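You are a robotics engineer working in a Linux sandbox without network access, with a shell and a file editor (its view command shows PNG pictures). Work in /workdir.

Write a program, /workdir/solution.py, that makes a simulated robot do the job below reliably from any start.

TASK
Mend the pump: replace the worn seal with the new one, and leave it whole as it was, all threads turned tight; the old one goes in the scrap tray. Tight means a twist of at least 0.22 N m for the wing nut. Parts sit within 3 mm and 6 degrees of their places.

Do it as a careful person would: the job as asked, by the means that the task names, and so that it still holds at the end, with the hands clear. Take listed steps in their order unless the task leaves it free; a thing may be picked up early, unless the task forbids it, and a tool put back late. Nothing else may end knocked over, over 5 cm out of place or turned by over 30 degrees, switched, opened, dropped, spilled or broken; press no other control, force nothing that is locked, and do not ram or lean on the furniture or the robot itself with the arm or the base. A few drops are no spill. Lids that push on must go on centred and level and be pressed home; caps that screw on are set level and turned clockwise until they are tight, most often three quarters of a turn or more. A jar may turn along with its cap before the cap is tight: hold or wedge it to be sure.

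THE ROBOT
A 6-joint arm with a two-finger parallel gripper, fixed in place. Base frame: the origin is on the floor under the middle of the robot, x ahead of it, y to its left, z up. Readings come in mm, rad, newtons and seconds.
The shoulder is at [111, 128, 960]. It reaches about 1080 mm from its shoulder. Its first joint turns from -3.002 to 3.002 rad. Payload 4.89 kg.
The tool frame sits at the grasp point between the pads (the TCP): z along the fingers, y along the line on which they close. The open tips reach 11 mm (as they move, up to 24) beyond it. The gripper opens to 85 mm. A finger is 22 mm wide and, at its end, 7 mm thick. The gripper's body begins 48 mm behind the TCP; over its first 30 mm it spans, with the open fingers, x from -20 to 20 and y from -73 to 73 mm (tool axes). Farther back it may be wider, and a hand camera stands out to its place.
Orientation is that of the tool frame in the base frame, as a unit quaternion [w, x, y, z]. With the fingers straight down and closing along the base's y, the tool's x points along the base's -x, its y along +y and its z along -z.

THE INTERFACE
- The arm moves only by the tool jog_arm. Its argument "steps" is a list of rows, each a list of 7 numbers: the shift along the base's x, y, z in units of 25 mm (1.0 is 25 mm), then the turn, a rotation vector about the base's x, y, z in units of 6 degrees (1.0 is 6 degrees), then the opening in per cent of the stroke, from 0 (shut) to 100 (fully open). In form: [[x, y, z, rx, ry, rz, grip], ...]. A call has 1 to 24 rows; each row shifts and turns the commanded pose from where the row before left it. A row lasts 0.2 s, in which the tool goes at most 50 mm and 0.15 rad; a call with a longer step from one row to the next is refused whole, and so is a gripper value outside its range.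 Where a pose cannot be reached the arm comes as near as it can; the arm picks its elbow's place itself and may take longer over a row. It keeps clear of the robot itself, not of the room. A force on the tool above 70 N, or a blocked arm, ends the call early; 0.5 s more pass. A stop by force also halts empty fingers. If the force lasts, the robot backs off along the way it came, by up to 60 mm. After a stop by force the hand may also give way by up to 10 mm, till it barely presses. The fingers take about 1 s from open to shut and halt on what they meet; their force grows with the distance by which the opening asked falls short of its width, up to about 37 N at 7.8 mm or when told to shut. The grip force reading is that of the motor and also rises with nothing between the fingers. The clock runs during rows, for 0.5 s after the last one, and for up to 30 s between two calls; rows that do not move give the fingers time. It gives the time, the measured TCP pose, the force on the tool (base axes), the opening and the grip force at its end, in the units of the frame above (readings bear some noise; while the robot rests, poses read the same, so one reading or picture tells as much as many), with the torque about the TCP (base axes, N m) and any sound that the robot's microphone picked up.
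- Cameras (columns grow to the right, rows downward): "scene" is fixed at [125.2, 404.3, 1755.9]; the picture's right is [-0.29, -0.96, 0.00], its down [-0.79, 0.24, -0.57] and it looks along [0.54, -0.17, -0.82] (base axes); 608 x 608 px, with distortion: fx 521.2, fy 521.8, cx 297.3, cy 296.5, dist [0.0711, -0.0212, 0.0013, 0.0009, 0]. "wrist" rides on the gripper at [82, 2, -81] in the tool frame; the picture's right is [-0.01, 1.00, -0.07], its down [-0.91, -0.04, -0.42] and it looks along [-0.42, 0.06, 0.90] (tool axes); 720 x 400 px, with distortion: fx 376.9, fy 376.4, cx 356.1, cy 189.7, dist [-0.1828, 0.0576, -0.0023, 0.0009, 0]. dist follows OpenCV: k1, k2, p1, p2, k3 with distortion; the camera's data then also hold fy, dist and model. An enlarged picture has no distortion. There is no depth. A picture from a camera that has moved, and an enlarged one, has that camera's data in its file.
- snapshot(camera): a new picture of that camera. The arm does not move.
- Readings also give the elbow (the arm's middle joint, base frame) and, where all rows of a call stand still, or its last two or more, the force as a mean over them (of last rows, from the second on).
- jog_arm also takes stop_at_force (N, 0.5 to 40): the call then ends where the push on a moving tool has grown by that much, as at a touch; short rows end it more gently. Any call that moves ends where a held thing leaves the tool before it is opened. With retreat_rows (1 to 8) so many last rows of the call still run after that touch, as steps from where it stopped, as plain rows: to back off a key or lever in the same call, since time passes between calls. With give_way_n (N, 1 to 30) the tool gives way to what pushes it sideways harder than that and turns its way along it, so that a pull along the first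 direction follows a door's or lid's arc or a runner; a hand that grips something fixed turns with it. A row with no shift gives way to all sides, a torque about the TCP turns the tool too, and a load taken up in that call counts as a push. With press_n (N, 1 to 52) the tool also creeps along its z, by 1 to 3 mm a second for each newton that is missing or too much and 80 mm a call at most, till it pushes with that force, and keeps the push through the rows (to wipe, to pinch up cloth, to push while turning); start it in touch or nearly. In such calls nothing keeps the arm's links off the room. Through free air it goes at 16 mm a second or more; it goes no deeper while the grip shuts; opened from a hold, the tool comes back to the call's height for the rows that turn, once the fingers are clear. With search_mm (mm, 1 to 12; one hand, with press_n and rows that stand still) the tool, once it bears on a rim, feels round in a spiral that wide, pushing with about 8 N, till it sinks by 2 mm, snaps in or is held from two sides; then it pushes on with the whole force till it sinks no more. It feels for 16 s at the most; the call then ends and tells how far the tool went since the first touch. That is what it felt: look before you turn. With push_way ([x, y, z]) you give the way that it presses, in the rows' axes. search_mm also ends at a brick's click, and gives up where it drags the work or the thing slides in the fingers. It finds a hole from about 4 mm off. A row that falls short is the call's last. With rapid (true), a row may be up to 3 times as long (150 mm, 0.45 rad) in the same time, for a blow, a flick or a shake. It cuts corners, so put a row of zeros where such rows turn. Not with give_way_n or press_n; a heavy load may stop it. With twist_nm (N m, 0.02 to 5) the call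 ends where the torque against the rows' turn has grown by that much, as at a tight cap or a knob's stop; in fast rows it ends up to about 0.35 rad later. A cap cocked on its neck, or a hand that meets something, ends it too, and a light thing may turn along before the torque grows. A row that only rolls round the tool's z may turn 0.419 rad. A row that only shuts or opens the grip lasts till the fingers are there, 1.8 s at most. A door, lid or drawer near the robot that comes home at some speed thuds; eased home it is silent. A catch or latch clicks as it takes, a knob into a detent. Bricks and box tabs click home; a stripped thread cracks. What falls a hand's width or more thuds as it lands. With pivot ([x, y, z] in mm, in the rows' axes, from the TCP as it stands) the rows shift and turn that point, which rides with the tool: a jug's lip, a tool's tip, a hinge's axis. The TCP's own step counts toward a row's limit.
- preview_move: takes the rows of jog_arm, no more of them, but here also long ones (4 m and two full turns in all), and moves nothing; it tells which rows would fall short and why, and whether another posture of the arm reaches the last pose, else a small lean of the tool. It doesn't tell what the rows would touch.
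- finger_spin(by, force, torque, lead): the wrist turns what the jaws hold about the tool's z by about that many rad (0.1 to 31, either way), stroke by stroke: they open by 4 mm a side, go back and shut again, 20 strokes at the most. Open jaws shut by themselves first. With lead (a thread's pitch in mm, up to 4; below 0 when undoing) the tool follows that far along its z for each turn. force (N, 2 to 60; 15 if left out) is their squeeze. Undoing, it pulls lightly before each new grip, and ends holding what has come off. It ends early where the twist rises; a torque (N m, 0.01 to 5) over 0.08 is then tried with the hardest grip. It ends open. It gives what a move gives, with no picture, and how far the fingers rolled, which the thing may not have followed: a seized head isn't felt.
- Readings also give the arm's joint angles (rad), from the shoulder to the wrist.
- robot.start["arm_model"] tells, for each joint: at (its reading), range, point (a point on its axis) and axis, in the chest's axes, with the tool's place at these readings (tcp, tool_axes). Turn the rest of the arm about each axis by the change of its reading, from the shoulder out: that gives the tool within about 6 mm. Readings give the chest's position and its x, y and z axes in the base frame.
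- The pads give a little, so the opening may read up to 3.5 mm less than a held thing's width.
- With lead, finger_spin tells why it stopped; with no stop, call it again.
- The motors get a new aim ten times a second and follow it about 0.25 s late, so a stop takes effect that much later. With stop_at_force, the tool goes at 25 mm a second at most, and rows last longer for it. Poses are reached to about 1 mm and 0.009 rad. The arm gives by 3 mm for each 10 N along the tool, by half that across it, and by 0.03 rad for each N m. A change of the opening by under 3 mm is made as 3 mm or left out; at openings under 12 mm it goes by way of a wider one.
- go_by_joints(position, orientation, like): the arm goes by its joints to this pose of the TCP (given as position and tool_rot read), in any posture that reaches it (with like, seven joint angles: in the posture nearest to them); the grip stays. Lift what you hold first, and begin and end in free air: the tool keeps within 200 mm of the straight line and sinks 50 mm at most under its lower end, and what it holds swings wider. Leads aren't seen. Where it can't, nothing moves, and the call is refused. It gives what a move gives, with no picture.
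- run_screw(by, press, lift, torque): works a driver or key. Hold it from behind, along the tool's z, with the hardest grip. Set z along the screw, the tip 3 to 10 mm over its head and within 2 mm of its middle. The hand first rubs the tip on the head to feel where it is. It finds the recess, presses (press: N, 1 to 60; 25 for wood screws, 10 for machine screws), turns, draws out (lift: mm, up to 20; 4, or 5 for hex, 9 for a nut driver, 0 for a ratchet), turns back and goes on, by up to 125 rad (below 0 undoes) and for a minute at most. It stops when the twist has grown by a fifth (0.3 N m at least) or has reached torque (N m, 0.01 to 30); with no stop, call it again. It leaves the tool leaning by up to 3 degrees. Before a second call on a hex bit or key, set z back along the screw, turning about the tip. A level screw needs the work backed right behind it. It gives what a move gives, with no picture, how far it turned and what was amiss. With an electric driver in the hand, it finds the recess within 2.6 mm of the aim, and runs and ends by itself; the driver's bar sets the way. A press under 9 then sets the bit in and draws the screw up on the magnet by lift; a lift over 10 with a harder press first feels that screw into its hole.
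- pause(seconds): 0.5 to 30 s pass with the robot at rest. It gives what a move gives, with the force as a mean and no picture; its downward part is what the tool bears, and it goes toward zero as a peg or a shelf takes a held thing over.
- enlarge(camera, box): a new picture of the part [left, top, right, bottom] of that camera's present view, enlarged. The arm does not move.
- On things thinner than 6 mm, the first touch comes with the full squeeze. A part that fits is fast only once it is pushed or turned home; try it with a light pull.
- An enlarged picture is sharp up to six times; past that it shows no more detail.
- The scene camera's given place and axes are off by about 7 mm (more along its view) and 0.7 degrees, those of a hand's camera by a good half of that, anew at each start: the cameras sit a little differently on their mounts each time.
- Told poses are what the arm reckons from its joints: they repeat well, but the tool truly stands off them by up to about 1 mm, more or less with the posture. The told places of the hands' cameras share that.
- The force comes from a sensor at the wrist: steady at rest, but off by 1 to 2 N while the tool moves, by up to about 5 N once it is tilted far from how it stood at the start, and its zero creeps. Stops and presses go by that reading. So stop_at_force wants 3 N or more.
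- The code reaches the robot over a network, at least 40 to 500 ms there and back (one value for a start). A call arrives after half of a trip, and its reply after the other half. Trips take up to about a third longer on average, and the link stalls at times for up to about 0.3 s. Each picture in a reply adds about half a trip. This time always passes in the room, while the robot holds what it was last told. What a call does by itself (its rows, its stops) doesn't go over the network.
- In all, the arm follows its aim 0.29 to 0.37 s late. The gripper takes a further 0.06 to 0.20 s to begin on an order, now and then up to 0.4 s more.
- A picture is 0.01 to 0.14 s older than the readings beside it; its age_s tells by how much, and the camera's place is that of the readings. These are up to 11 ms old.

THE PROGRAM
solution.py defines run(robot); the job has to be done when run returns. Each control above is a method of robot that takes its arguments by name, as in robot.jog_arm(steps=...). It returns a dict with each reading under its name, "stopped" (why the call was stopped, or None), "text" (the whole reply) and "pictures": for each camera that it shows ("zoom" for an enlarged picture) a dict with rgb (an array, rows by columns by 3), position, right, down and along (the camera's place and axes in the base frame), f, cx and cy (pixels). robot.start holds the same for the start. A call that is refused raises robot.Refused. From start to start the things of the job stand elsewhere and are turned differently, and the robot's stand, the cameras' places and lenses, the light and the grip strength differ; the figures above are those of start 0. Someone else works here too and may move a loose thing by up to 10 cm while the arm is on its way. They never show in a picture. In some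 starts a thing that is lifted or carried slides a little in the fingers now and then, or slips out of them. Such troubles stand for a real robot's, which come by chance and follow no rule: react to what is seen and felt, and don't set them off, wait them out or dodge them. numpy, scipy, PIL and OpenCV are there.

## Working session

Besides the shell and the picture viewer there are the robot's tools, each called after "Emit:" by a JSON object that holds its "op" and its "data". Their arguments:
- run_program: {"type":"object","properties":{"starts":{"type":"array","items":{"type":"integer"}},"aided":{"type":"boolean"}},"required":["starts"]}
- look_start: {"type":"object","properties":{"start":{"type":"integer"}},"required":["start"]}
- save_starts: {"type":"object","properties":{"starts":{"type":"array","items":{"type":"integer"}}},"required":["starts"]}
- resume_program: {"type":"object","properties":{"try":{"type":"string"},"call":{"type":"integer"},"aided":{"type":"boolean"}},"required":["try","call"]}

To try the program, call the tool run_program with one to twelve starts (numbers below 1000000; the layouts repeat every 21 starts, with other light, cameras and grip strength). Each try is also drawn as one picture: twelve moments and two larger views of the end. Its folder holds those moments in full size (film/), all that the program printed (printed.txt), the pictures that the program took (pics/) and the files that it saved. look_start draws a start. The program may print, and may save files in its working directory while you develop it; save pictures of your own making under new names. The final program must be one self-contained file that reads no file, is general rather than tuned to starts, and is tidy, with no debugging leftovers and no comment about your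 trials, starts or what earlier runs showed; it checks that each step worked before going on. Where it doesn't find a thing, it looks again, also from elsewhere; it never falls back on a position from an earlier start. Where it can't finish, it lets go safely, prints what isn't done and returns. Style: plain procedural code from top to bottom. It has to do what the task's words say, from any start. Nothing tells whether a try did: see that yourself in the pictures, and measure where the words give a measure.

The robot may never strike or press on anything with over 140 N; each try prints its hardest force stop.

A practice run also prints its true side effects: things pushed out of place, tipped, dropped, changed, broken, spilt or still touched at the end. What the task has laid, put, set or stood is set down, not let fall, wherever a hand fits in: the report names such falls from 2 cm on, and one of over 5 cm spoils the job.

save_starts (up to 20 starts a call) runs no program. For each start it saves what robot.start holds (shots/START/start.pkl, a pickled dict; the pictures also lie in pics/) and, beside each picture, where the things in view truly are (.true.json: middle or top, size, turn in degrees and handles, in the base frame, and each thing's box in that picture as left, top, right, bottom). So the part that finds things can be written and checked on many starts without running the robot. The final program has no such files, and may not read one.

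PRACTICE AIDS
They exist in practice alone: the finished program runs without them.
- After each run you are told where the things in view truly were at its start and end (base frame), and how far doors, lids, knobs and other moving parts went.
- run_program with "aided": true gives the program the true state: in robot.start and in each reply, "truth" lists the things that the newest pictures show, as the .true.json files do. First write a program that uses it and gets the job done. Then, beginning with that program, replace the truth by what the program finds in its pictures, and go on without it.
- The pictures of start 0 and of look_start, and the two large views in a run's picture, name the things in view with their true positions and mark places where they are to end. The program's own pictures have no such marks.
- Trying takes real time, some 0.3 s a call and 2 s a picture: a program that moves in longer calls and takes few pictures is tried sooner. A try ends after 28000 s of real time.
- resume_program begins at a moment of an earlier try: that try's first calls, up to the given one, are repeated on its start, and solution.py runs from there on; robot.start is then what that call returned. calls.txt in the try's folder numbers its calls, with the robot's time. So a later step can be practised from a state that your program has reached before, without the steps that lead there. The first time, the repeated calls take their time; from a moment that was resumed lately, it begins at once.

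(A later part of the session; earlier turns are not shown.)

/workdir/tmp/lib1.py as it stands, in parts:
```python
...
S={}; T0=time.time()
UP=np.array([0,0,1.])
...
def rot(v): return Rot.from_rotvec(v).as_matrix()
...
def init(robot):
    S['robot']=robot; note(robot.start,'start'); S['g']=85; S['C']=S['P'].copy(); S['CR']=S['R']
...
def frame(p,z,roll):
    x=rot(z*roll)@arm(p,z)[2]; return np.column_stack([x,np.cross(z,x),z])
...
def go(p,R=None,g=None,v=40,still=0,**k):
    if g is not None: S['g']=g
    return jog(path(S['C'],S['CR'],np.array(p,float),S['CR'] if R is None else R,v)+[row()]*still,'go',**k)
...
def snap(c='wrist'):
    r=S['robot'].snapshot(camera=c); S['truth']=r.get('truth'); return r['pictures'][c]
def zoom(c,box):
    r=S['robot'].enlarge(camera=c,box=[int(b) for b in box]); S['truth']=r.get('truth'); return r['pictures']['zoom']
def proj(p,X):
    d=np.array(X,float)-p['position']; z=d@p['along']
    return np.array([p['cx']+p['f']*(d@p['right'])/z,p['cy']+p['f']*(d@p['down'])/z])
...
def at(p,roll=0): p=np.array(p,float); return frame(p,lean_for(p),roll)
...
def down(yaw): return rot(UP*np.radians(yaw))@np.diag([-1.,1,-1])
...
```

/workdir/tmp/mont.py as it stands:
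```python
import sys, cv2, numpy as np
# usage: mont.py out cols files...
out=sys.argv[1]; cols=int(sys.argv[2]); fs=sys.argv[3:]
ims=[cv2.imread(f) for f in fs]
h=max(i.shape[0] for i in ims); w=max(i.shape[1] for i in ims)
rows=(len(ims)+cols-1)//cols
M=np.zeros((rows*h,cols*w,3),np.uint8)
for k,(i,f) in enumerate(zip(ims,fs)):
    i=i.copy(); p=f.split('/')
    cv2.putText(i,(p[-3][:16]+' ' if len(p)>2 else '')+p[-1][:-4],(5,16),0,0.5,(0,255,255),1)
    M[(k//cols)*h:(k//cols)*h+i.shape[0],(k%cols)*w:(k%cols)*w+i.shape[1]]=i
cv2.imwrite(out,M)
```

```bash
cd /workdir; tail -n +34 runs/010_start5/printed.txt | head -150 | sed -E 's/rt [0-9]+ t [0-9.]+ //; s/q4 [0-9.]+ q6 -?[0-9]+ //; s/the force on the tool changed.*//' | cut -c1-260
```

```text
go P [714.  510.9 777.4] lean 0.3 yaw 21.9 F [-0.3, -0.1, -0.1] T [0.01, -0.05, 0.0] w 29.3 g 37.6 
go P [714.1 510.5 769.9] lean 0.3 yaw 21.9 F [0.0, 0.1, 0.3] T [-0.01, -0.02, 0.0] w 29.3 g 37.7 ["stopped in row 7: 
grip P [714.1 510.6 769.8] lean 0.3 yaw 21.9 F [-0.33, -0.1, 0.13] T [0.02, -0.05, 0.0] w 42.0 g 0.0 
go P [714.4 510.  979.5] lean 0.3 yaw 21.9 F [-0.9, -0.2, 0.2] T [0.02, -0.14, -0.04] w 42.0 g 0.0 
go P [895.8  87.5 980.2] lean 0.3 yaw 22.0 F [-0.5, -0.5, -0.4] T [0.04, -0.04, -0.03] w 42.0 g 0.0 
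go P [935.2  87.7 814.9] lean 0.3 yaw 22.0 F [-0.7, -0.2, -0.4] T [0.03, -0.13, -0.04] w 44.9 g 0.1 
go P [935.4  87.5 769.9] lean 0.3 yaw 22.0 F [-0.8, -0.2, 0.0] T [0.01, -0.14, 0.02] w 44.9 g 0.0 
grip P [935.4  87.5 770.2] lean 0.3 yaw 22.0 F [-0.85, -0.15, 0.04] T [0.01, -0.15, 0.02] w 28.4 g 2.5 ['stopped in row 1: the held thing left the tool; the commanded pose is now the measured one']
go P [935.4  87.6 820. ] lean 0.3 yaw 22.0 F [-0.8, -0.2, -0.5] T [0.04, -0.12, -0.02] w 28.4 g 3.4 
   TRUE new seal [935.0, 88.0, 801.0] [29.0, 29.0, 15.0] 178.0 0 [793.0, 808.0]
go P [904.7  87.7 963.4] lean 0.3 yaw 22.0 F [-0.7, -0.4, -0.6] T [0.05, -0.09, 0.0] w 28.4 g 3.0 
go P [876.2 235.  963.9] lean 0.3 yaw 22.0 F [-0.6, -0.2, -0.1] T [0.03, -0.08, 0.0] w 28.4 g 2.9 
go P [876.2 235.1 942.5] lean 0.3 yaw 22.0 F [-0.8, -0.3, 0.3] T [0.06, -0.13, -0.03] w 28.4 g 2.8 
go P [876.2 235.3 935.6] lean 0.4 yaw 22.0 F [-0.4, 0.0, 3.3] T [0.01, 0.01, 0.01] w 28.4 g 2.9 
## seal (0, 0, 0) depth 3.4 [   0.02    0.22 -935.6 ]
go P [876.6 235.2 941.7] lean 0.3 yaw 22.0 F [-0.1, -0.5, -0.7] T [0.08, -0.02, -0.01] w 28.4 g 2.8 
go P [875.5 234.7 941.5] lean 0.4 yaw 22.0 F [-0.8, -0.6, 0.1] T [0.09, -0.1, -0.01] w 28.4 g 3.0 
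go P [875.8 234.4 934.1] lean 0.2 yaw 21.9 F [-0.7, -0.1, 4.6] T [0.02, -0.03, -0.02] w 28.8 g 5.1 
## seal (1, 0, 0) depth 4.9 [   0.73   -0.46 -934.1 ]
go P [875.8 234.5 942. ] lean 0.3 yaw 22.0 F [-0.7, -0.2, 0.1] T [0.04, -0.11, 0.01] w 28.8 g 4.2 
go P [875.4 235.6 941.9] lean 0.3 yaw 22.0 F [-1.0, -0.2, -0.2] T [0.03, -0.14, 0.01] w 28.8 g 4.3 
go P [875.8 235.5 934.2] lean 0.2 yaw 21.9 F [0.0, -1.9, 4.6] T [-0.04, -0.14, -0.01] w 28.8 g 4.6 
## seal (0, 1, 0) depth 4.8 [   0.31    0.56 -934.2 ]
go P [875.4 236.8 942.6] lean 0.2 yaw 21.9 F [-1.3, -0.3, -0.3] T [0.03, -0.19, -0.01] w 28.4 g 3.3 
go P [874.4 235.9 941.8] lean 0.2 yaw 21.9 F [-1.0, -0.7, -0.3] T [0.1, -0.13, 0.0] w 28.4 g 2.8 
go P [874.4 235.2 934.1] lean 0.1 yaw 21.9 F [-0.1, -2.9, 3.3] T [0.03, -0.05, -0.02] w 28.4 g 2.6 
## seal (1.5, 1.5, 0) depth 4.9 [   1.72    0.8  -934.1 ]
search P [874.  234.9 928.3] lean 0.3 yaw 21.8 F [0.39, -2.15, 4.41] T [0.01, -0.03, -0.02] w 28.4 g 3.4 ['the tool went since the first touch: [-0.6, -0.2, -4.7]', 'stopped in row 2: the held thing left the tool; the commanded pose is now the measured one']
   TRUE new seal [873.0, 235.0, 916.0] [29.0, 29.0, 15.0] -179.0 26 [901.0, 930.0]
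grip P [874.  234.9 928.4] lean 0.3 yaw 21.8 F [-0.61, -0.33, 0.26] T [0.04, -0.08, -0.02] w 28.4 g 34.0 
go P [874.3 234.5 927.1] lean 0.5 yaw 21.7 F [-1.2, -0.4, 0.1] T [0.01, 0.02, -0.02] w 27.9 g 33.0 ["stopped in row 7: 
   TRUE pool pump motor [880.0, 236.0, 834.0] [142.0, 149.0, 185.0] -68.0 0 [741.0, 926.0]
   TRUE new seal [873.0, 234.0, 917.0] [29.0, 29.0, 15.0] -175.0 30 [902.0, 932.0]
grip P [874.3 235.1 926.2] lean 0.5 yaw 21.7 F [-0.45, -0.47, -0.14] T [0.1, -0.02, 0.0] w 42.0 g 0.1 
go P [876.1 234.6 963.7] lean 0.4 yaw 21.7 F [-0.8, -0.2, -0.2] T [0.01, -0.11, 0.0] w 42.0 g 0.0 
go P [849.7 370.3 963.6] lean 0.3 yaw 21.8 F [-0.2, -0.2, -0.6] T [0.02, -0.05, -0.01] w 42.0 g 0.0 
go P [849.8 370.3 789.4] lean 0.1 yaw 22.3 F [-0.5, 1.0, -0.3] T [-0.1, -0.06, 0.0] w 42.0 g 0.0 
go P [849.9 370.7 765.3] lean 0.1 yaw 22.3 F [-0.5, 0.2, -0.3] T [-0.03, -0.07, 0.02] w 42.0 g 0.1 
grip P [849.9 370.7 765.5] lean 0.2 yaw 22.3 F [-0.84, 0.03, -0.15] T [-0.02, -0.11, 0.01] w 27.3 g 38.1 
go P [849.1 369.4 963.4] lean 0.2 yaw 22.3 F [-0.9, -0.5, -0.7] T [0.09, -0.15, -0.01] w 27.3 g 37.6 
go P [875.7 234.8 964.3] lean 0.3 yaw 21.8 F [-0.8, 0.5, -0.5] T [-0.05, -0.12, -0.03] w 27.3 g 37.8 
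go P [876.2 235.1 949.3] lean 0.6 yaw 21.8 F [-1.5, -0.8, 12.4] T [0.01, -0.1, 0.0] w 27.3 g 37.5 
go P [876.9 234.5 947. ] lean 0.8 yaw 21.8 F [-0.5, -0.4, 1.2] T [0.12, -0.11, -0.01] w 27.3 g 38.1 ["stopped in row 6: 
## spring (0, 0, 0) depth -9.0 [  -0.33   -0.78 -947.  ]
go P [876.8 234.5 947.1] lean 0.7 yaw 21.8 F [1.5, -2.1, 10.4] T [0.1, -0.21, -0.01] w 27.3 g 37.3 
go P [876.1 234.6 945.5] lean 0.6 yaw 22.3 F [0.7, -2.3, 15.0] T [0.12, -0.14, -0.01] w 26.8 g 37.8 
go P [875.8 234.6 945.3] lean 0.2 yaw 22.3 F [-0.4, -0.7, 1.7] T [0.13, -0.03, 0.01] w 26.8 g 37.6 ["stopped in row 5: 
## spring (1, 0, 0) depth -7.3 [   0.65   -0.28 -945.3 ]
go P [875.5 234.7 945.5] lean 0.2 yaw 22.1 F [1.8, -1.3, 6.7] T [0.05, -0.04, -0.01] w 26.8 g 37.8 
go P [875.6 234.7 945.4] lean 0.1 yaw 21.7 F [-3.5, -3.6, 10.5] T [-0.04, 0.0, -0.01] w 26.8 g 37.4 
go P [875.6 234.7 945.5] lean 0.3 yaw 21.7 F [0.9, -2.7, 1.0] T [0.07, -0.06, 0.01] w 26.8 g 37.9 ["stopped in row 4: 
## spring (0, 1, 0) depth -7.5 [   0.8    -0.11 -945.5 ]
go P [875.5 234.7 945.5] lean 0.2 yaw 21.7 F [-0.2, -3.1, 7.3] T [0.01, -0.08, 0.0] w 26.8 g 37.5 
go P [875.9 235.  945.4] lean 0.5 yaw 22.1 F [-4.6, -4.8, 11.8] T [-0.03, 0.04, -0.02] w 26.8 g 38.2 
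go P [876.3 235.1 945.4] lean 0.4 yaw 22.1 F [-1.9, -2.1, 3.3] T [0.13, -0.03, 0.0] w 26.8 g 37.8 ["stopped in row 4: 
## spring (-1, 0, 0) depth -7.4 [   0.     0.  -945.4]
go P [876.5 235.  945.4] lean 0.6 yaw 22.1 F [-2.4, -4.3, 8.5] T [0.0, -0.05, -0.01] w 26.8 g 37.9 
go P [876.4 235.  945.3] lean 0.3 yaw 22.1 F [-1.7, -1.5, 10.8] T [0.05, -0.11, -0.01] w 26.8 g 37.7 
go P [876.3 235.  945.4] lean 0.3 yaw 22.1 F [0.1, -1.0, 1.4] T [0.13, -0.08, 0.0] w 26.8 g 37.4 ["stopped in row 4: 
## spring (0, -1, 0) depth -7.4 [   0.04   -0.09 -945.4 ]
go P [876.4 234.8 945.4] lean 0.4 yaw 22.1 F [-2.3, -0.7, 7.2] T [0.04, -0.07, -0.02] w 26.8 g 37.8 
go P [876.3 235.  945.3] lean 0.3 yaw 22.1 F [2.9, -2.8, 9.5] T [0.0, -0.2, 0.01] w 26.8 g 37.6 
go P [876.1 235.2 945.3] lean 0.4 yaw 22.1 F [0.7, -2.5, 1.4] T [0.04, -0.18, 0.01] w 26.8 g 37.1 ["stopped in row 4: 
## spring (1.5, 1.5, 0) depth -7.3 [   0.15    0.17 -945.3 ]
search P [870.6 230.2 939.4] lean 0.5 yaw 19.1 F [-0.61, -1.83, 7.45] T [0.02, -0.07, 0.0] w 26.8 g 37.6 ['the tool went since the first touch: [-5.2, -5.0, -5.9]']
   TRUE seal spring [869.0, 230.0, 926.0] [27.0, 27.0, 14.0] -73.0 15 [916.0, 936.0]
go P [870.3 230.  939.1] lean 0.6 yaw 19.1 F [-1.1, -0.1, 0.9] T [0.04, -0.21, -0.01] w 26.8 g 37.8 ["stopped in row 4: 
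grip P [870.1 230.  938.6] lean 0.6 yaw 19.1 F [-1.39, -0.12, -0.17] T [-0.01, -0.22, -0.01] w 42.5 g 0.0 
go P [875.2 234.2 964.2] lean 0.5 yaw 19.1 F [-0.5, -0.5, -0.8] T [0.09, -0.09, -0.02] w 42.5 g 0.0 
   TRUE pool pump motor [880.0, 236.0, 834.0] [142.0, 149.0, 185.0] -68.0 0 [741.0, 926.0]
   TRUE seal spring [870.0, 231.0, 924.0] [27.0, 27.0, 14.0] -74.0 11 [914.0, 934.0]
go P [604.8 544.5 963.7] lean 0.2 yaw 21.7 F [-1.1, -0.2, -0.1] T [0.03, -0.16, -0.01] w 42.5 g 0.1 
go P [605.2 544.7 799.3] lean 0.5 yaw 22.3 F [-0.5, -0.4, -0.7] T [0.05, -0.07, 0.02] w 42.5 g 0.0 
go P [605.8 544.1 786.2] lean 0.4 yaw 21.8 F [-4.2, -3.7, 20.6] T [-0.11, -0.34, -0.02] w 45.1 g 5.1 
grip P [605.2 545.1 788.5] lean 0.6 yaw 21.8 F [-6.78, -4.4, 23.76] T [-0.22, -0.3, -0.07] w 23.5 g 37.4 
go P [604.9 544.4 962.9] lean 0.4 yaw 21.9 F [-0.9, 0.2, -2.5] T [-0.05, -0.15, -0.01] w 23.5 g 36.8 
go P [876.6 234.7 972.4] lean 0.4 yaw 22.0 F [-1.4, 0.4, -1.6] T [0.0, -0.07, -0.02] w 23.5 g 36.6 
go P [877.7 234.  963. ] lean 0.5 yaw 22.0 F [0.7, -1.0, 19.0] T [-0.06, -0.11, 0.0] w 23.5 g 37.3 
go P [877.7 234.5 959.6] lean 0.5 yaw 22.0 F [0.1, -0.4, 1.2] T [-0.01, -0.09, -0.02] w 23.5 g 36.8 ["stopped in row 7: 
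## impeller (0, 0, 0) depth -11.6 [  -1.07   -1.08 -959.6 ]
go P [877.2 234.6 959.3] lean 0.1 yaw 22.0 F [-0.7, 0.1, 12.5] T [-0.05, -0.1, 0.01] w 23.5 g 36.4 
go P [876.5 234.5 959.1] lean 0.6 yaw 22.0 F [3.1, -0.3, 22.3] T [0.0, -0.19, 0.0] w 23.5 g 36.5 
go P [875.8 234.1 959.4] lean 0.4 yaw 22.0 F [0.4, -0.6, 0.9] T [0.07, -0.13, -0.01] w 23.5 g 36.9 ["stopped in row 4: 
## impeller (1, 0, 0) depth -11.4 [   0.84   -0.74 -959.4 ]
go P [875.5 234.4 959.3] lean 0.2 yaw 22.0 F [-0.5, -0.8, 11.8] T [-0.03, -0.13, -0.01] w 23.5 g 37.0 
go P [875.6 234.6 959.1] lean 0.3 yaw 21.9 F [-1.7, -2.3, 23.3] T [-0.08, -0.11, 0.0] w 23.5 g 36.8 
go P [876.2 234.9 959. ] lean 0.3 yaw 21.9 F [-0.3, 0.3, 1.0] T [-0.08, -0.23, 0.0] w 23.5 g 36.5 ["stopped in row 5: 
## impeller (0, 1, 0) depth -11.0 [   0.17   -0.15 -959.  ]
go P [876.  235.2 958.9] lean 0.0 yaw 21.9 F [-1.4, -1.5, 12.1] T [-0.17, -0.14, -0.02] w 23.5 g 36.8 
go P [876.2 235.3 958.8] lean 0.1 yaw 21.9 F [-5.1, -1.0, 22.7] T [-0.14, -0.03, -0.02] w 23.5 g 36.8 
go P [876.8 235.8 958.8] lean 0.3 yaw 21.9 F [-2.1, -0.7, 2.0] T [-0.02, -0.17, -0.01] w 23.5 g 36.4 ["stopped in row 4: 
## impeller (-1, 0, 0) depth -10.8 [  -0.73    0.46 -958.8 ]
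go P [876.9 235.6 958.7] lean 0.4 yaw 21.9 F [-1.5, -1.0, 12.1] T [0.03, -0.17, -0.02] w 23.5 g 36.9 
go P [876.7 234.8 958.7] lean 0.3 yaw 22.0 F [-2.9, 0.5, 22.2] T [0.14, -0.11, 0.0] w 23.5 g 36.9 
go P [877.1 235.1 958.9] lean 0.3 yaw 22.0 F [0.0, 0.0, 1.5] T [0.03, -0.18, -0.02] w 23.5 g 37.1 ["stopped in row 4: 
## impeller (0, -1, 0) depth -10.9 [  -0.74   -0.3  -958.9 ]
go P [876.6 234.7 958.7] lean 0.1 yaw 22.0 F [-0.1, 0.4, 11.6] T [-0.02, -0.11, -0.01] w 23.5 g 36.8 
go P [876.4 235.3 958.7] lean 0.4 yaw 26.0 F [0.1, -0.1, 21.8] T [-0.01, -0.13, -0.02] w 23.5 g 36.5 
go P [876.5 235.4 958.9] lean 0.3 yaw 26.0 F [-1.6, -0.4, 0.4] T [0.08, -0.12, -0.01] w 23.5 g 36.8 ["stopped in row 5: 
## impeller (0, 0, 4) depth -10.9 [  -0.3    0.2 -958.9]
go P [876.1 234.9 958.8] lean 0.3 yaw 26.0 F [-1.0, -0.3, 12.0] T [0.02, -0.13, -0.02] w 23.5 g 37.1 
go P [876.2 234.8 958.8] lean 0.1 yaw 30.0 F [-2.8, -0.3, 22.1] T [0.0, -0.05, -0.02] w 23.5 g 37.0 
go P [876.4 235.  959. ] lean 0.0 yaw 30.0 F [-0.3, 0.4, 1.4] T [-0.05, -0.02, 0.0] w 23.5 g 36.6 ["stopped in row 5: 
## impeller (0, 0, 8) depth -11.0 [  -0.06   -0.13 -959.  ]
go P [876.3 234.8 958.9] lean 0.2 yaw 30.0 F [-1.8, 0.3, 12.4] T [-0.1, -0.03, -0.01] w 23.5 g 36.6 
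go P [875.5 235.2 958.7] lean 0.6 yaw 24.4 F [3.1, -1.2, 22.4] T [-0.06, -0.28, 0.0] w 23.5 g 36.6 
go P [875.5 235.9 958.9] lean 0.2 yaw 24.4 F [0.1, -1.5, 1.4] T [0.06, -0.12, -0.01] w 23.5 g 36.7 ["stopped in row 4: 
## impeller (1.5, 1.5, 2) depth -10.9 [   0.44    1.04 -958.9 ]
search P [874.7 235.7 959. ] lean 0.5 yaw 24.7 F [-0.74, 0.0, 5.46] T [-0.04, -0.18, -0.01] w 23.5 g 37.2 ['the tool went since the first touch: [0.3, -0.8, -0.1]']
   TRUE brass impeller [874.0, 235.0, 937.0] [81.0, 81.0, 21.0] -65.0 1 [926.0, 948.0]
go P [874.5 235.8 959.1] lean 0.2 yaw 24.2 F [-0.6, 0.2, 1.1] T [-0.07, -0.18, 0.0] w 23.5 g 36.6 ["stopped in row 3: 
grip P [874.6 235.5 958.3] lean 0.4 yaw 24.2 F [-1.08, 0.5, 0.12] T [-0.1, -0.13, -0.01] w 42.0 g 0.1 
go P [876.  234.4 973.6] lean 0.4 yaw 24.2 F [-0.8, 0.4, -0.5] T [-0.02, -0.11, -0.02] w 42.0 g 0.0 
   TRUE pool pump motor [880.0, 236.0, 834.0] [142.0, 149.0, 185.0] -68.0 0 [741.0, 926.0]
   TRUE brass impeller [873.0, 240.0, 933.0] [81.0, 81.0, 21.0] -62.0 31 [897.0, 969.0]
go P [579.7 670.4 973.6] lean 0.2 yaw 21.8 F [-0.9, -0.3, -0.4] T [0.05, -0.12, -0.02] w 60.1 g 0.0 
go P [580.  670.3 859.3] lean 0.3 yaw 21.8 F [-0.6, -0.1, -0.1] T [0.03, -0.1, -0.01] w 60.1 g 0.1 
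go P [580.  670.4 827.4] lean 0.2 yaw 21.8 F [-1.1, -0.2, -0.3] T [0.04, -0.19, 0.0] w 60.1 g 0.1 
grip P [579.9 670.4 827.5] lean 0.2 yaw 21.8 F [-1.21, -0.21, -0.29] T [0.11, -0.2, 0.02] w 40.5 g 37.5 
go P [ 579.3  669.5 1026. ] lean 0.3 yaw 21.8 F [-0.6, -0.2, -2.1] T [0.03, -0.12, -0.04] w 40.5 g 37.4 
go P [ 877.3  234.3 1026.5] lean 0.4 yaw 7.0 F [-1.3, -0.4, -3.3] T [0.04, -0.23, -0.02] w 40.5 g 36.8 
   TRUE pump casing [872.0, 232.0, 981.0] [124.0, 152.0, 83.0] -67.0 0 [939.0, 1023.0]
go P [ 876.4  234.7 1016.4] lean 0.4 yaw 7.0 F [-0.6, 0.5, -2.3] T [-0.06, -0.08, 0.0] w 40.5 g 37.1 
go P [ 876.9  234.9 1006.8] lean 0.5 yaw 7.0 F [-1.0, 0.2, -2.6] T [-0.02, -0.1, -0.02] w 40.5 g 36.9 
## casing (0, 0, 0) depth 6.2 [   -0.57    -0.27 -1006.8 ]
go P [ 876.6  235.  1016.9] lean 0.4 yaw 7.0 F [-0.8, -0.3, -3.2] T [0.06, -0.12, -0.02] w 40.5 g 37.5 
go P [ 875.6  234.5 1017.2] lean 0.4 yaw 7.0 F [-1.0, -0.1, -2.9] T [0.03, -0.15, 0.01] w 40.5 g 37.2 
go P [ 875.7  235.4 1007.1] lean 0.4 yaw 7.0 F [-0.2, -0.9, -3.2] T [0.11, -0.04, 0.0] w 40.5 g 37.4 
## casing (1, 0, 0) depth 5.9 [    0.56     0.37 -1007.1 ]
go P [ 875.1  235.1 1016.6] lean 0.4 yaw 7.0 F [-0.8, 0.0, -3.0] T [0.01, -0.1, -0.03] w 40.5 g 37.4 
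go P [ 876.2  235.2 1017. ] lean 0.3 yaw 7.0 F [-0.7, -0.1, -3.1] T [0.01, -0.12, -0.03] w 40.5 g 37.4 
go P [ 876.2  235.4 1007.2] lean 0.2 yaw 6.9 F [-0.9, -0.6, -1.7] T [-0.09, -0.07, -0.04] w 40.5 g 36.7 
## casing (0, 1, 0) depth 5.8 [    0.06     0.31 -1007.2 ]
go P [ 876.6  235.8 1017. ] lean 0.3 yaw 7.0 F [-0.3, -0.2, -2.8] T [0.03, -0.06, -0.02] w 40.5 g 36.9 
go P [ 878.2  235.3 1017.7] lean 0.4 yaw 7.0 F [-0.8, 0.3, -2.7] T [-0.04, -0.12, -0.03] w 40.5 g 37.4 
go P [ 877.5  235.  1006.6] lean 0.5 yaw 7.0 F [-1.2, 0.2, -2.4] T [-0.05, -0.08, -0.05] w 40.5 g 36.8 
## casing (-1.5, 0, 0) depth 6.4 [   -1.18    -0.25 -1006.6 ]
go P [ 877.8  235.2 1016.7] lean 0.4 yaw 7.0 F [-1.6, -0.3, -3.5] T [0.05, -0.23, -0.02] w 40.5 g 37.3 
go P [ 876.4  233.6 1017.4] lean 0.3 yaw 7.0 F [-0.9, 0.6, -2.8] T [-0.07, -0.14, -0.03] w 40.5 g 37.6 
go P [ 876.7  234.1 1007. ] lean 0.2 yaw 7.0 F [-0.9, 0.5, -2.3] T [0.04, -0.13, -0.04] w 40.5 g 37.1 
## casing (0, -1.5, 0) depth 6.0 [   -0.28    -1.04 -1007.  ]
go P [ 876.5  233.6 1017.2] lean 0.3 yaw 7.0 F [-0.9, -0.4, -3.3] T [0.03, -0.13, -0.02] w 40.5 g 37.4 
go P [ 876.1  235.1 1017.7] lean 0.3 yaw 8.0 F [-0.2, -0.7, -3.1] T [0.11, -0.03, -0.02] w 40.5 g 37.5 
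go P [ 876.6  235.1 1006.3] lean 0.1 yaw 7.8 F [-0.9, -0.6, -2.6] T [0.09, -0.1, -0.07] w 40.5 g 37.6 
## casing (0, 0, 1) depth 6.7 [   -0.3     -0.04 -1006.3 ]
go P [ 876.1  234.6 1016.8] lean 0.2 yaw 8.0 F [-1.3, 0.5, -3.2] T [-0.07, -0.2, 0.0] w 40.5 g 37.1 
go P [ 876.3  234.7 1016.9] lean 0.2 yaw 5.3 F [-0.7, 0.2, -3.5] T [-0.02, -0.11, -0.02] w 40.5 g 37.2 
go P [ 876.1  235.2 1010.7] lean 0.1 yaw 5.4 F [-0.5, -0.3, -2.9] T [0.05, -0.1, 0.02] w 40.5 g 37.5 ["stopped in row 7: 
## casing (0, 0, -2) depth 2.3 [    0.19     0.12 -1010.7 ]
go P [ 875.8  234.7 1016.7] lean 0.1 yaw 4.9 F [-1.0, 0.0, -2.9] T [-0.01, -0.15, -0.02] w 40.5 g 37.6 
```

```bash
cd /workdir; sed -n 8,20p runs/010_start5/printed.txt | cut -c1-150; ls runs/010_start5/pics/*.png; python3 tmp/mont.py tmp/m.png 3 $(ls runs/010_start5/pics/*.png | sed -n '2,7p')
```

```text
go rt 14 t 297.6 P [876.3 234.8 929.3] lean 0.1 yaw 21.9 q4 0.69 q6 -15 F [-1.5, -0.5, 0.6] T [0.05, -0.22, -0.02] w 40.0 g 0.1 
grip rt 15 t 299.1 P [876.2 235.  929.6] lean 0.1 yaw 21.9 q4 0.69 q6 -15 F [-1.4, 0.14, 0.45] T [0.06, -0.19, -0.01] w 23.5 g 37.5 
go rt 17 t 300.8 P [876.4 234.8 979.9] lean 0.1 yaw 21.9 q4 0.57 q6 -15 F [-0.3, -0.8, -3.0] T [0.09, -0.04, -0.03] w 23.5 g 37.8 
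go rt 20 t 303.7 P [620.  559.6 980.3] lean 0.2 yaw 21.9 q4 0.94 q6 13 F [-0.3, 0.0, -1.8] T [0.01, -0.05, -0.01] w 23.5 g 38.0 
go rt 21 t 305.4 P [604.4 544.3 801.1] lean 0.1 yaw 21.9 q4 1.25 q6 13 F [-0.4, -0.4, -2.0] T [0.05, -0.06, -0.01] w 23.5 g 37.4 
go rt 23 t 307.3 P [604.6 544.5 789.7] lean 0.2 yaw 21.9 q4 1.25 q6 13 F [-2.1, 0.0, -1.7] T [-0.03, -0.26, 0.0] w 23.5 g 37.8 ["stopped in row 7: the
grip rt 24 t 308.6 P [604.6 544.5 789.7] lean 0.2 yaw 21.9 q4 1.25 q6 13 F [-1.58, 0.05, -0.59] T [-0.02, -0.23, 0.0] w 40.0 g 0.2 
go rt 24 t 309.7 P [604.8 544.7 839.8] lean 0.2 yaw 21.9 q4 1.22 q6 13 F [-1.6, -0.2, -0.1] T [0.02, -0.23, -0.01] w 40.0 g 0.0 
   TRUE brass impeller [605.0, 545.0, 763.0] [81.0, 81.0, 21.0] -69.0 18 [738.0, 788.0]
   TRUE pump casing [576.0, 667.0, 783.0] [124.0, 152.0, 83.0] -53.0 0 [741.0, 824.0]
   TRUE scrap tray [714.0, 510.0, 753.0] [125.0, 95.0, 23.0] -62.0 0 [741.0, 764.0]
go rt 26 t 311.4 P [605.  544.7 980.7] lean 0.2 yaw 21.9 q4 1.04 q6 13 F [-0.8, -0.2, -0.4] T [0.03, -0.12, 0.0] w 40.0 g 0.1 
go rt 27 t 314.3 P [877.3 233.9 960.6] lean 0.3 yaw 21.9 q4 0.63 q6 -15 F [-0.5, 0.3, 0.0] T [-0.07, -0.07, 0.0] w 42.9 g 0.2 
runs/010_start5/pics/168_zoom.png
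runs/010_start5/pics/184_wrist.png
runs/010_start5/pics/185_zoom.png
runs/010_start5/pics/213_wrist.png
runs/010_start5/pics/214_zoom.png
runs/010_start5/pics/230_wrist.png
runs/010_start5/pics/233_wrist.png
runs/010_start5/pics/263_wrist.png
runs/010_start5/pics/267_wrist.png
runs/010_start5/pics/300_wrist.png
runs/010_start5/pics/304_wrist.png
runs/010_start5/pics/311_wrist.png
runs/010_start5/pics/338_wrist.png
runs/010_start5/pics/340_wrist.png
runs/010_start5/pics/343_wrist.png
runs/010_start5/pics/352_wrist.png
runs/010_start5/pics/353_scene.png
runs/010_start5/pics/354_zoom.png
runs/010_start5/pics/356_wrist.png
runs/010_start5/pics/361_wrist.png
runs/010_start5/pics/363_wrist.png
```

View /workdir/tmp/m.png

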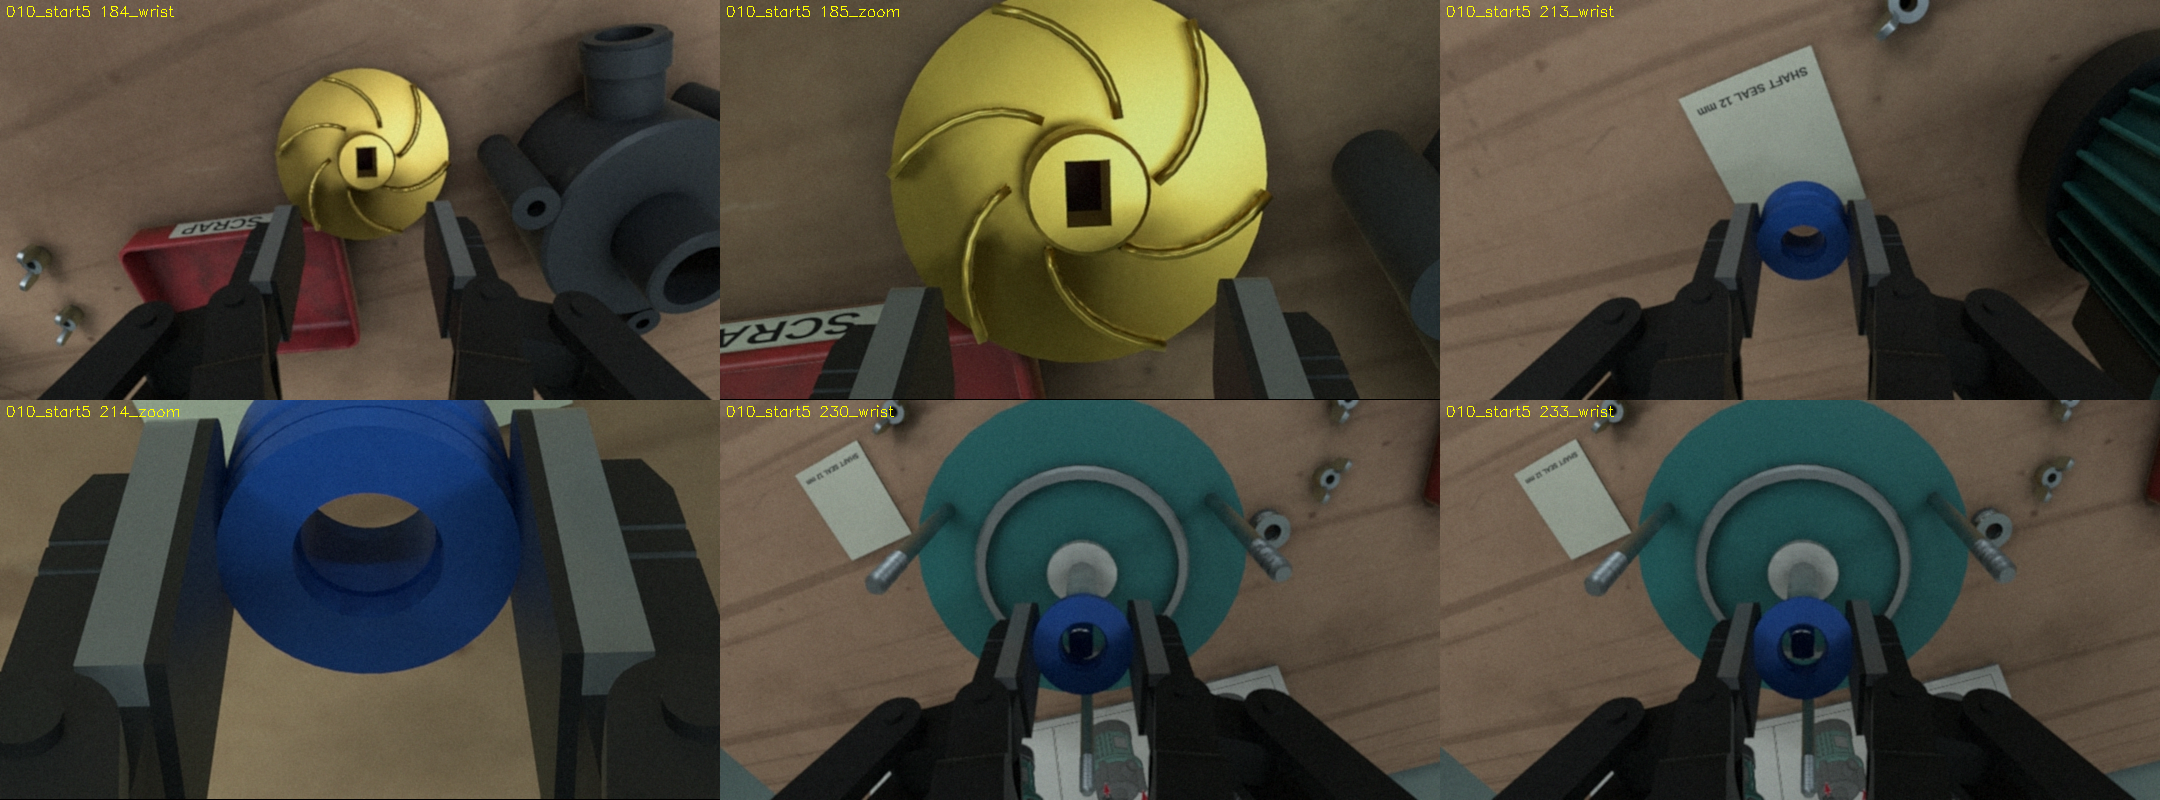

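```bash
cd /workdir; cat tmp/lib1.py - > solution.py <<'E'
import pickle
def run(robot):
    init(robot); D={'start':robot.start,'survey':[],'cal':[]}
    tr=robot.start['truth']
    mo=[t for t in tr if 'motor' in t['name']][0]; k=mo['size'][2]/185; y=np.radians(mo['yaw']+90)
    c=np.array(mo['centre'])-3.6*k*np.array([np.cos(y),np.sin(y),0]); c[2]=mo['foot_top_z'][0]+204*k
    sc=robot.start['pictures']['scene']; aim=sc['position']+sc['along']*(800-sc['position'][2])/sc['along'][2]
    az0=np.arctan2(aim[1],aim[0]-60); az=np.arctan2(c[1],c[0]-60)
    for a in (az0,az-0.42,az,az+0.42):
        u=np.array([np.cos(a),np.sin(a),0]); p=np.array([60,0,1180])+600*u
        R=rot(np.cross(u,UP)*np.radians(6))@down(np.degrees(a))
        go(p,R); D['survey'].append((S['r'],snap()))
    D['truth']=S['truth']
    for roll,off in ((0,(60,0,100)),(-2.6,(10,0,55)),(-1.3,(5,20,55)),(0,(0,-20,50)),(1.3,(15,10,60)),(2.6,(5,-10,50))):
        p=c+frame(c,-UP,0)@(np.array(off)*[1,1,-1])
        go(p,at(p,roll)); r=S['r']; u=proj(D['survey'][0][1],c)
        D['cal'].append((r,zoom('wrist',[100,20,620,400])))
    D['truth2']=S['truth']
    pickle.dump(D,open('data.pkl','wb'))
E
```

```text
(no output)
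```

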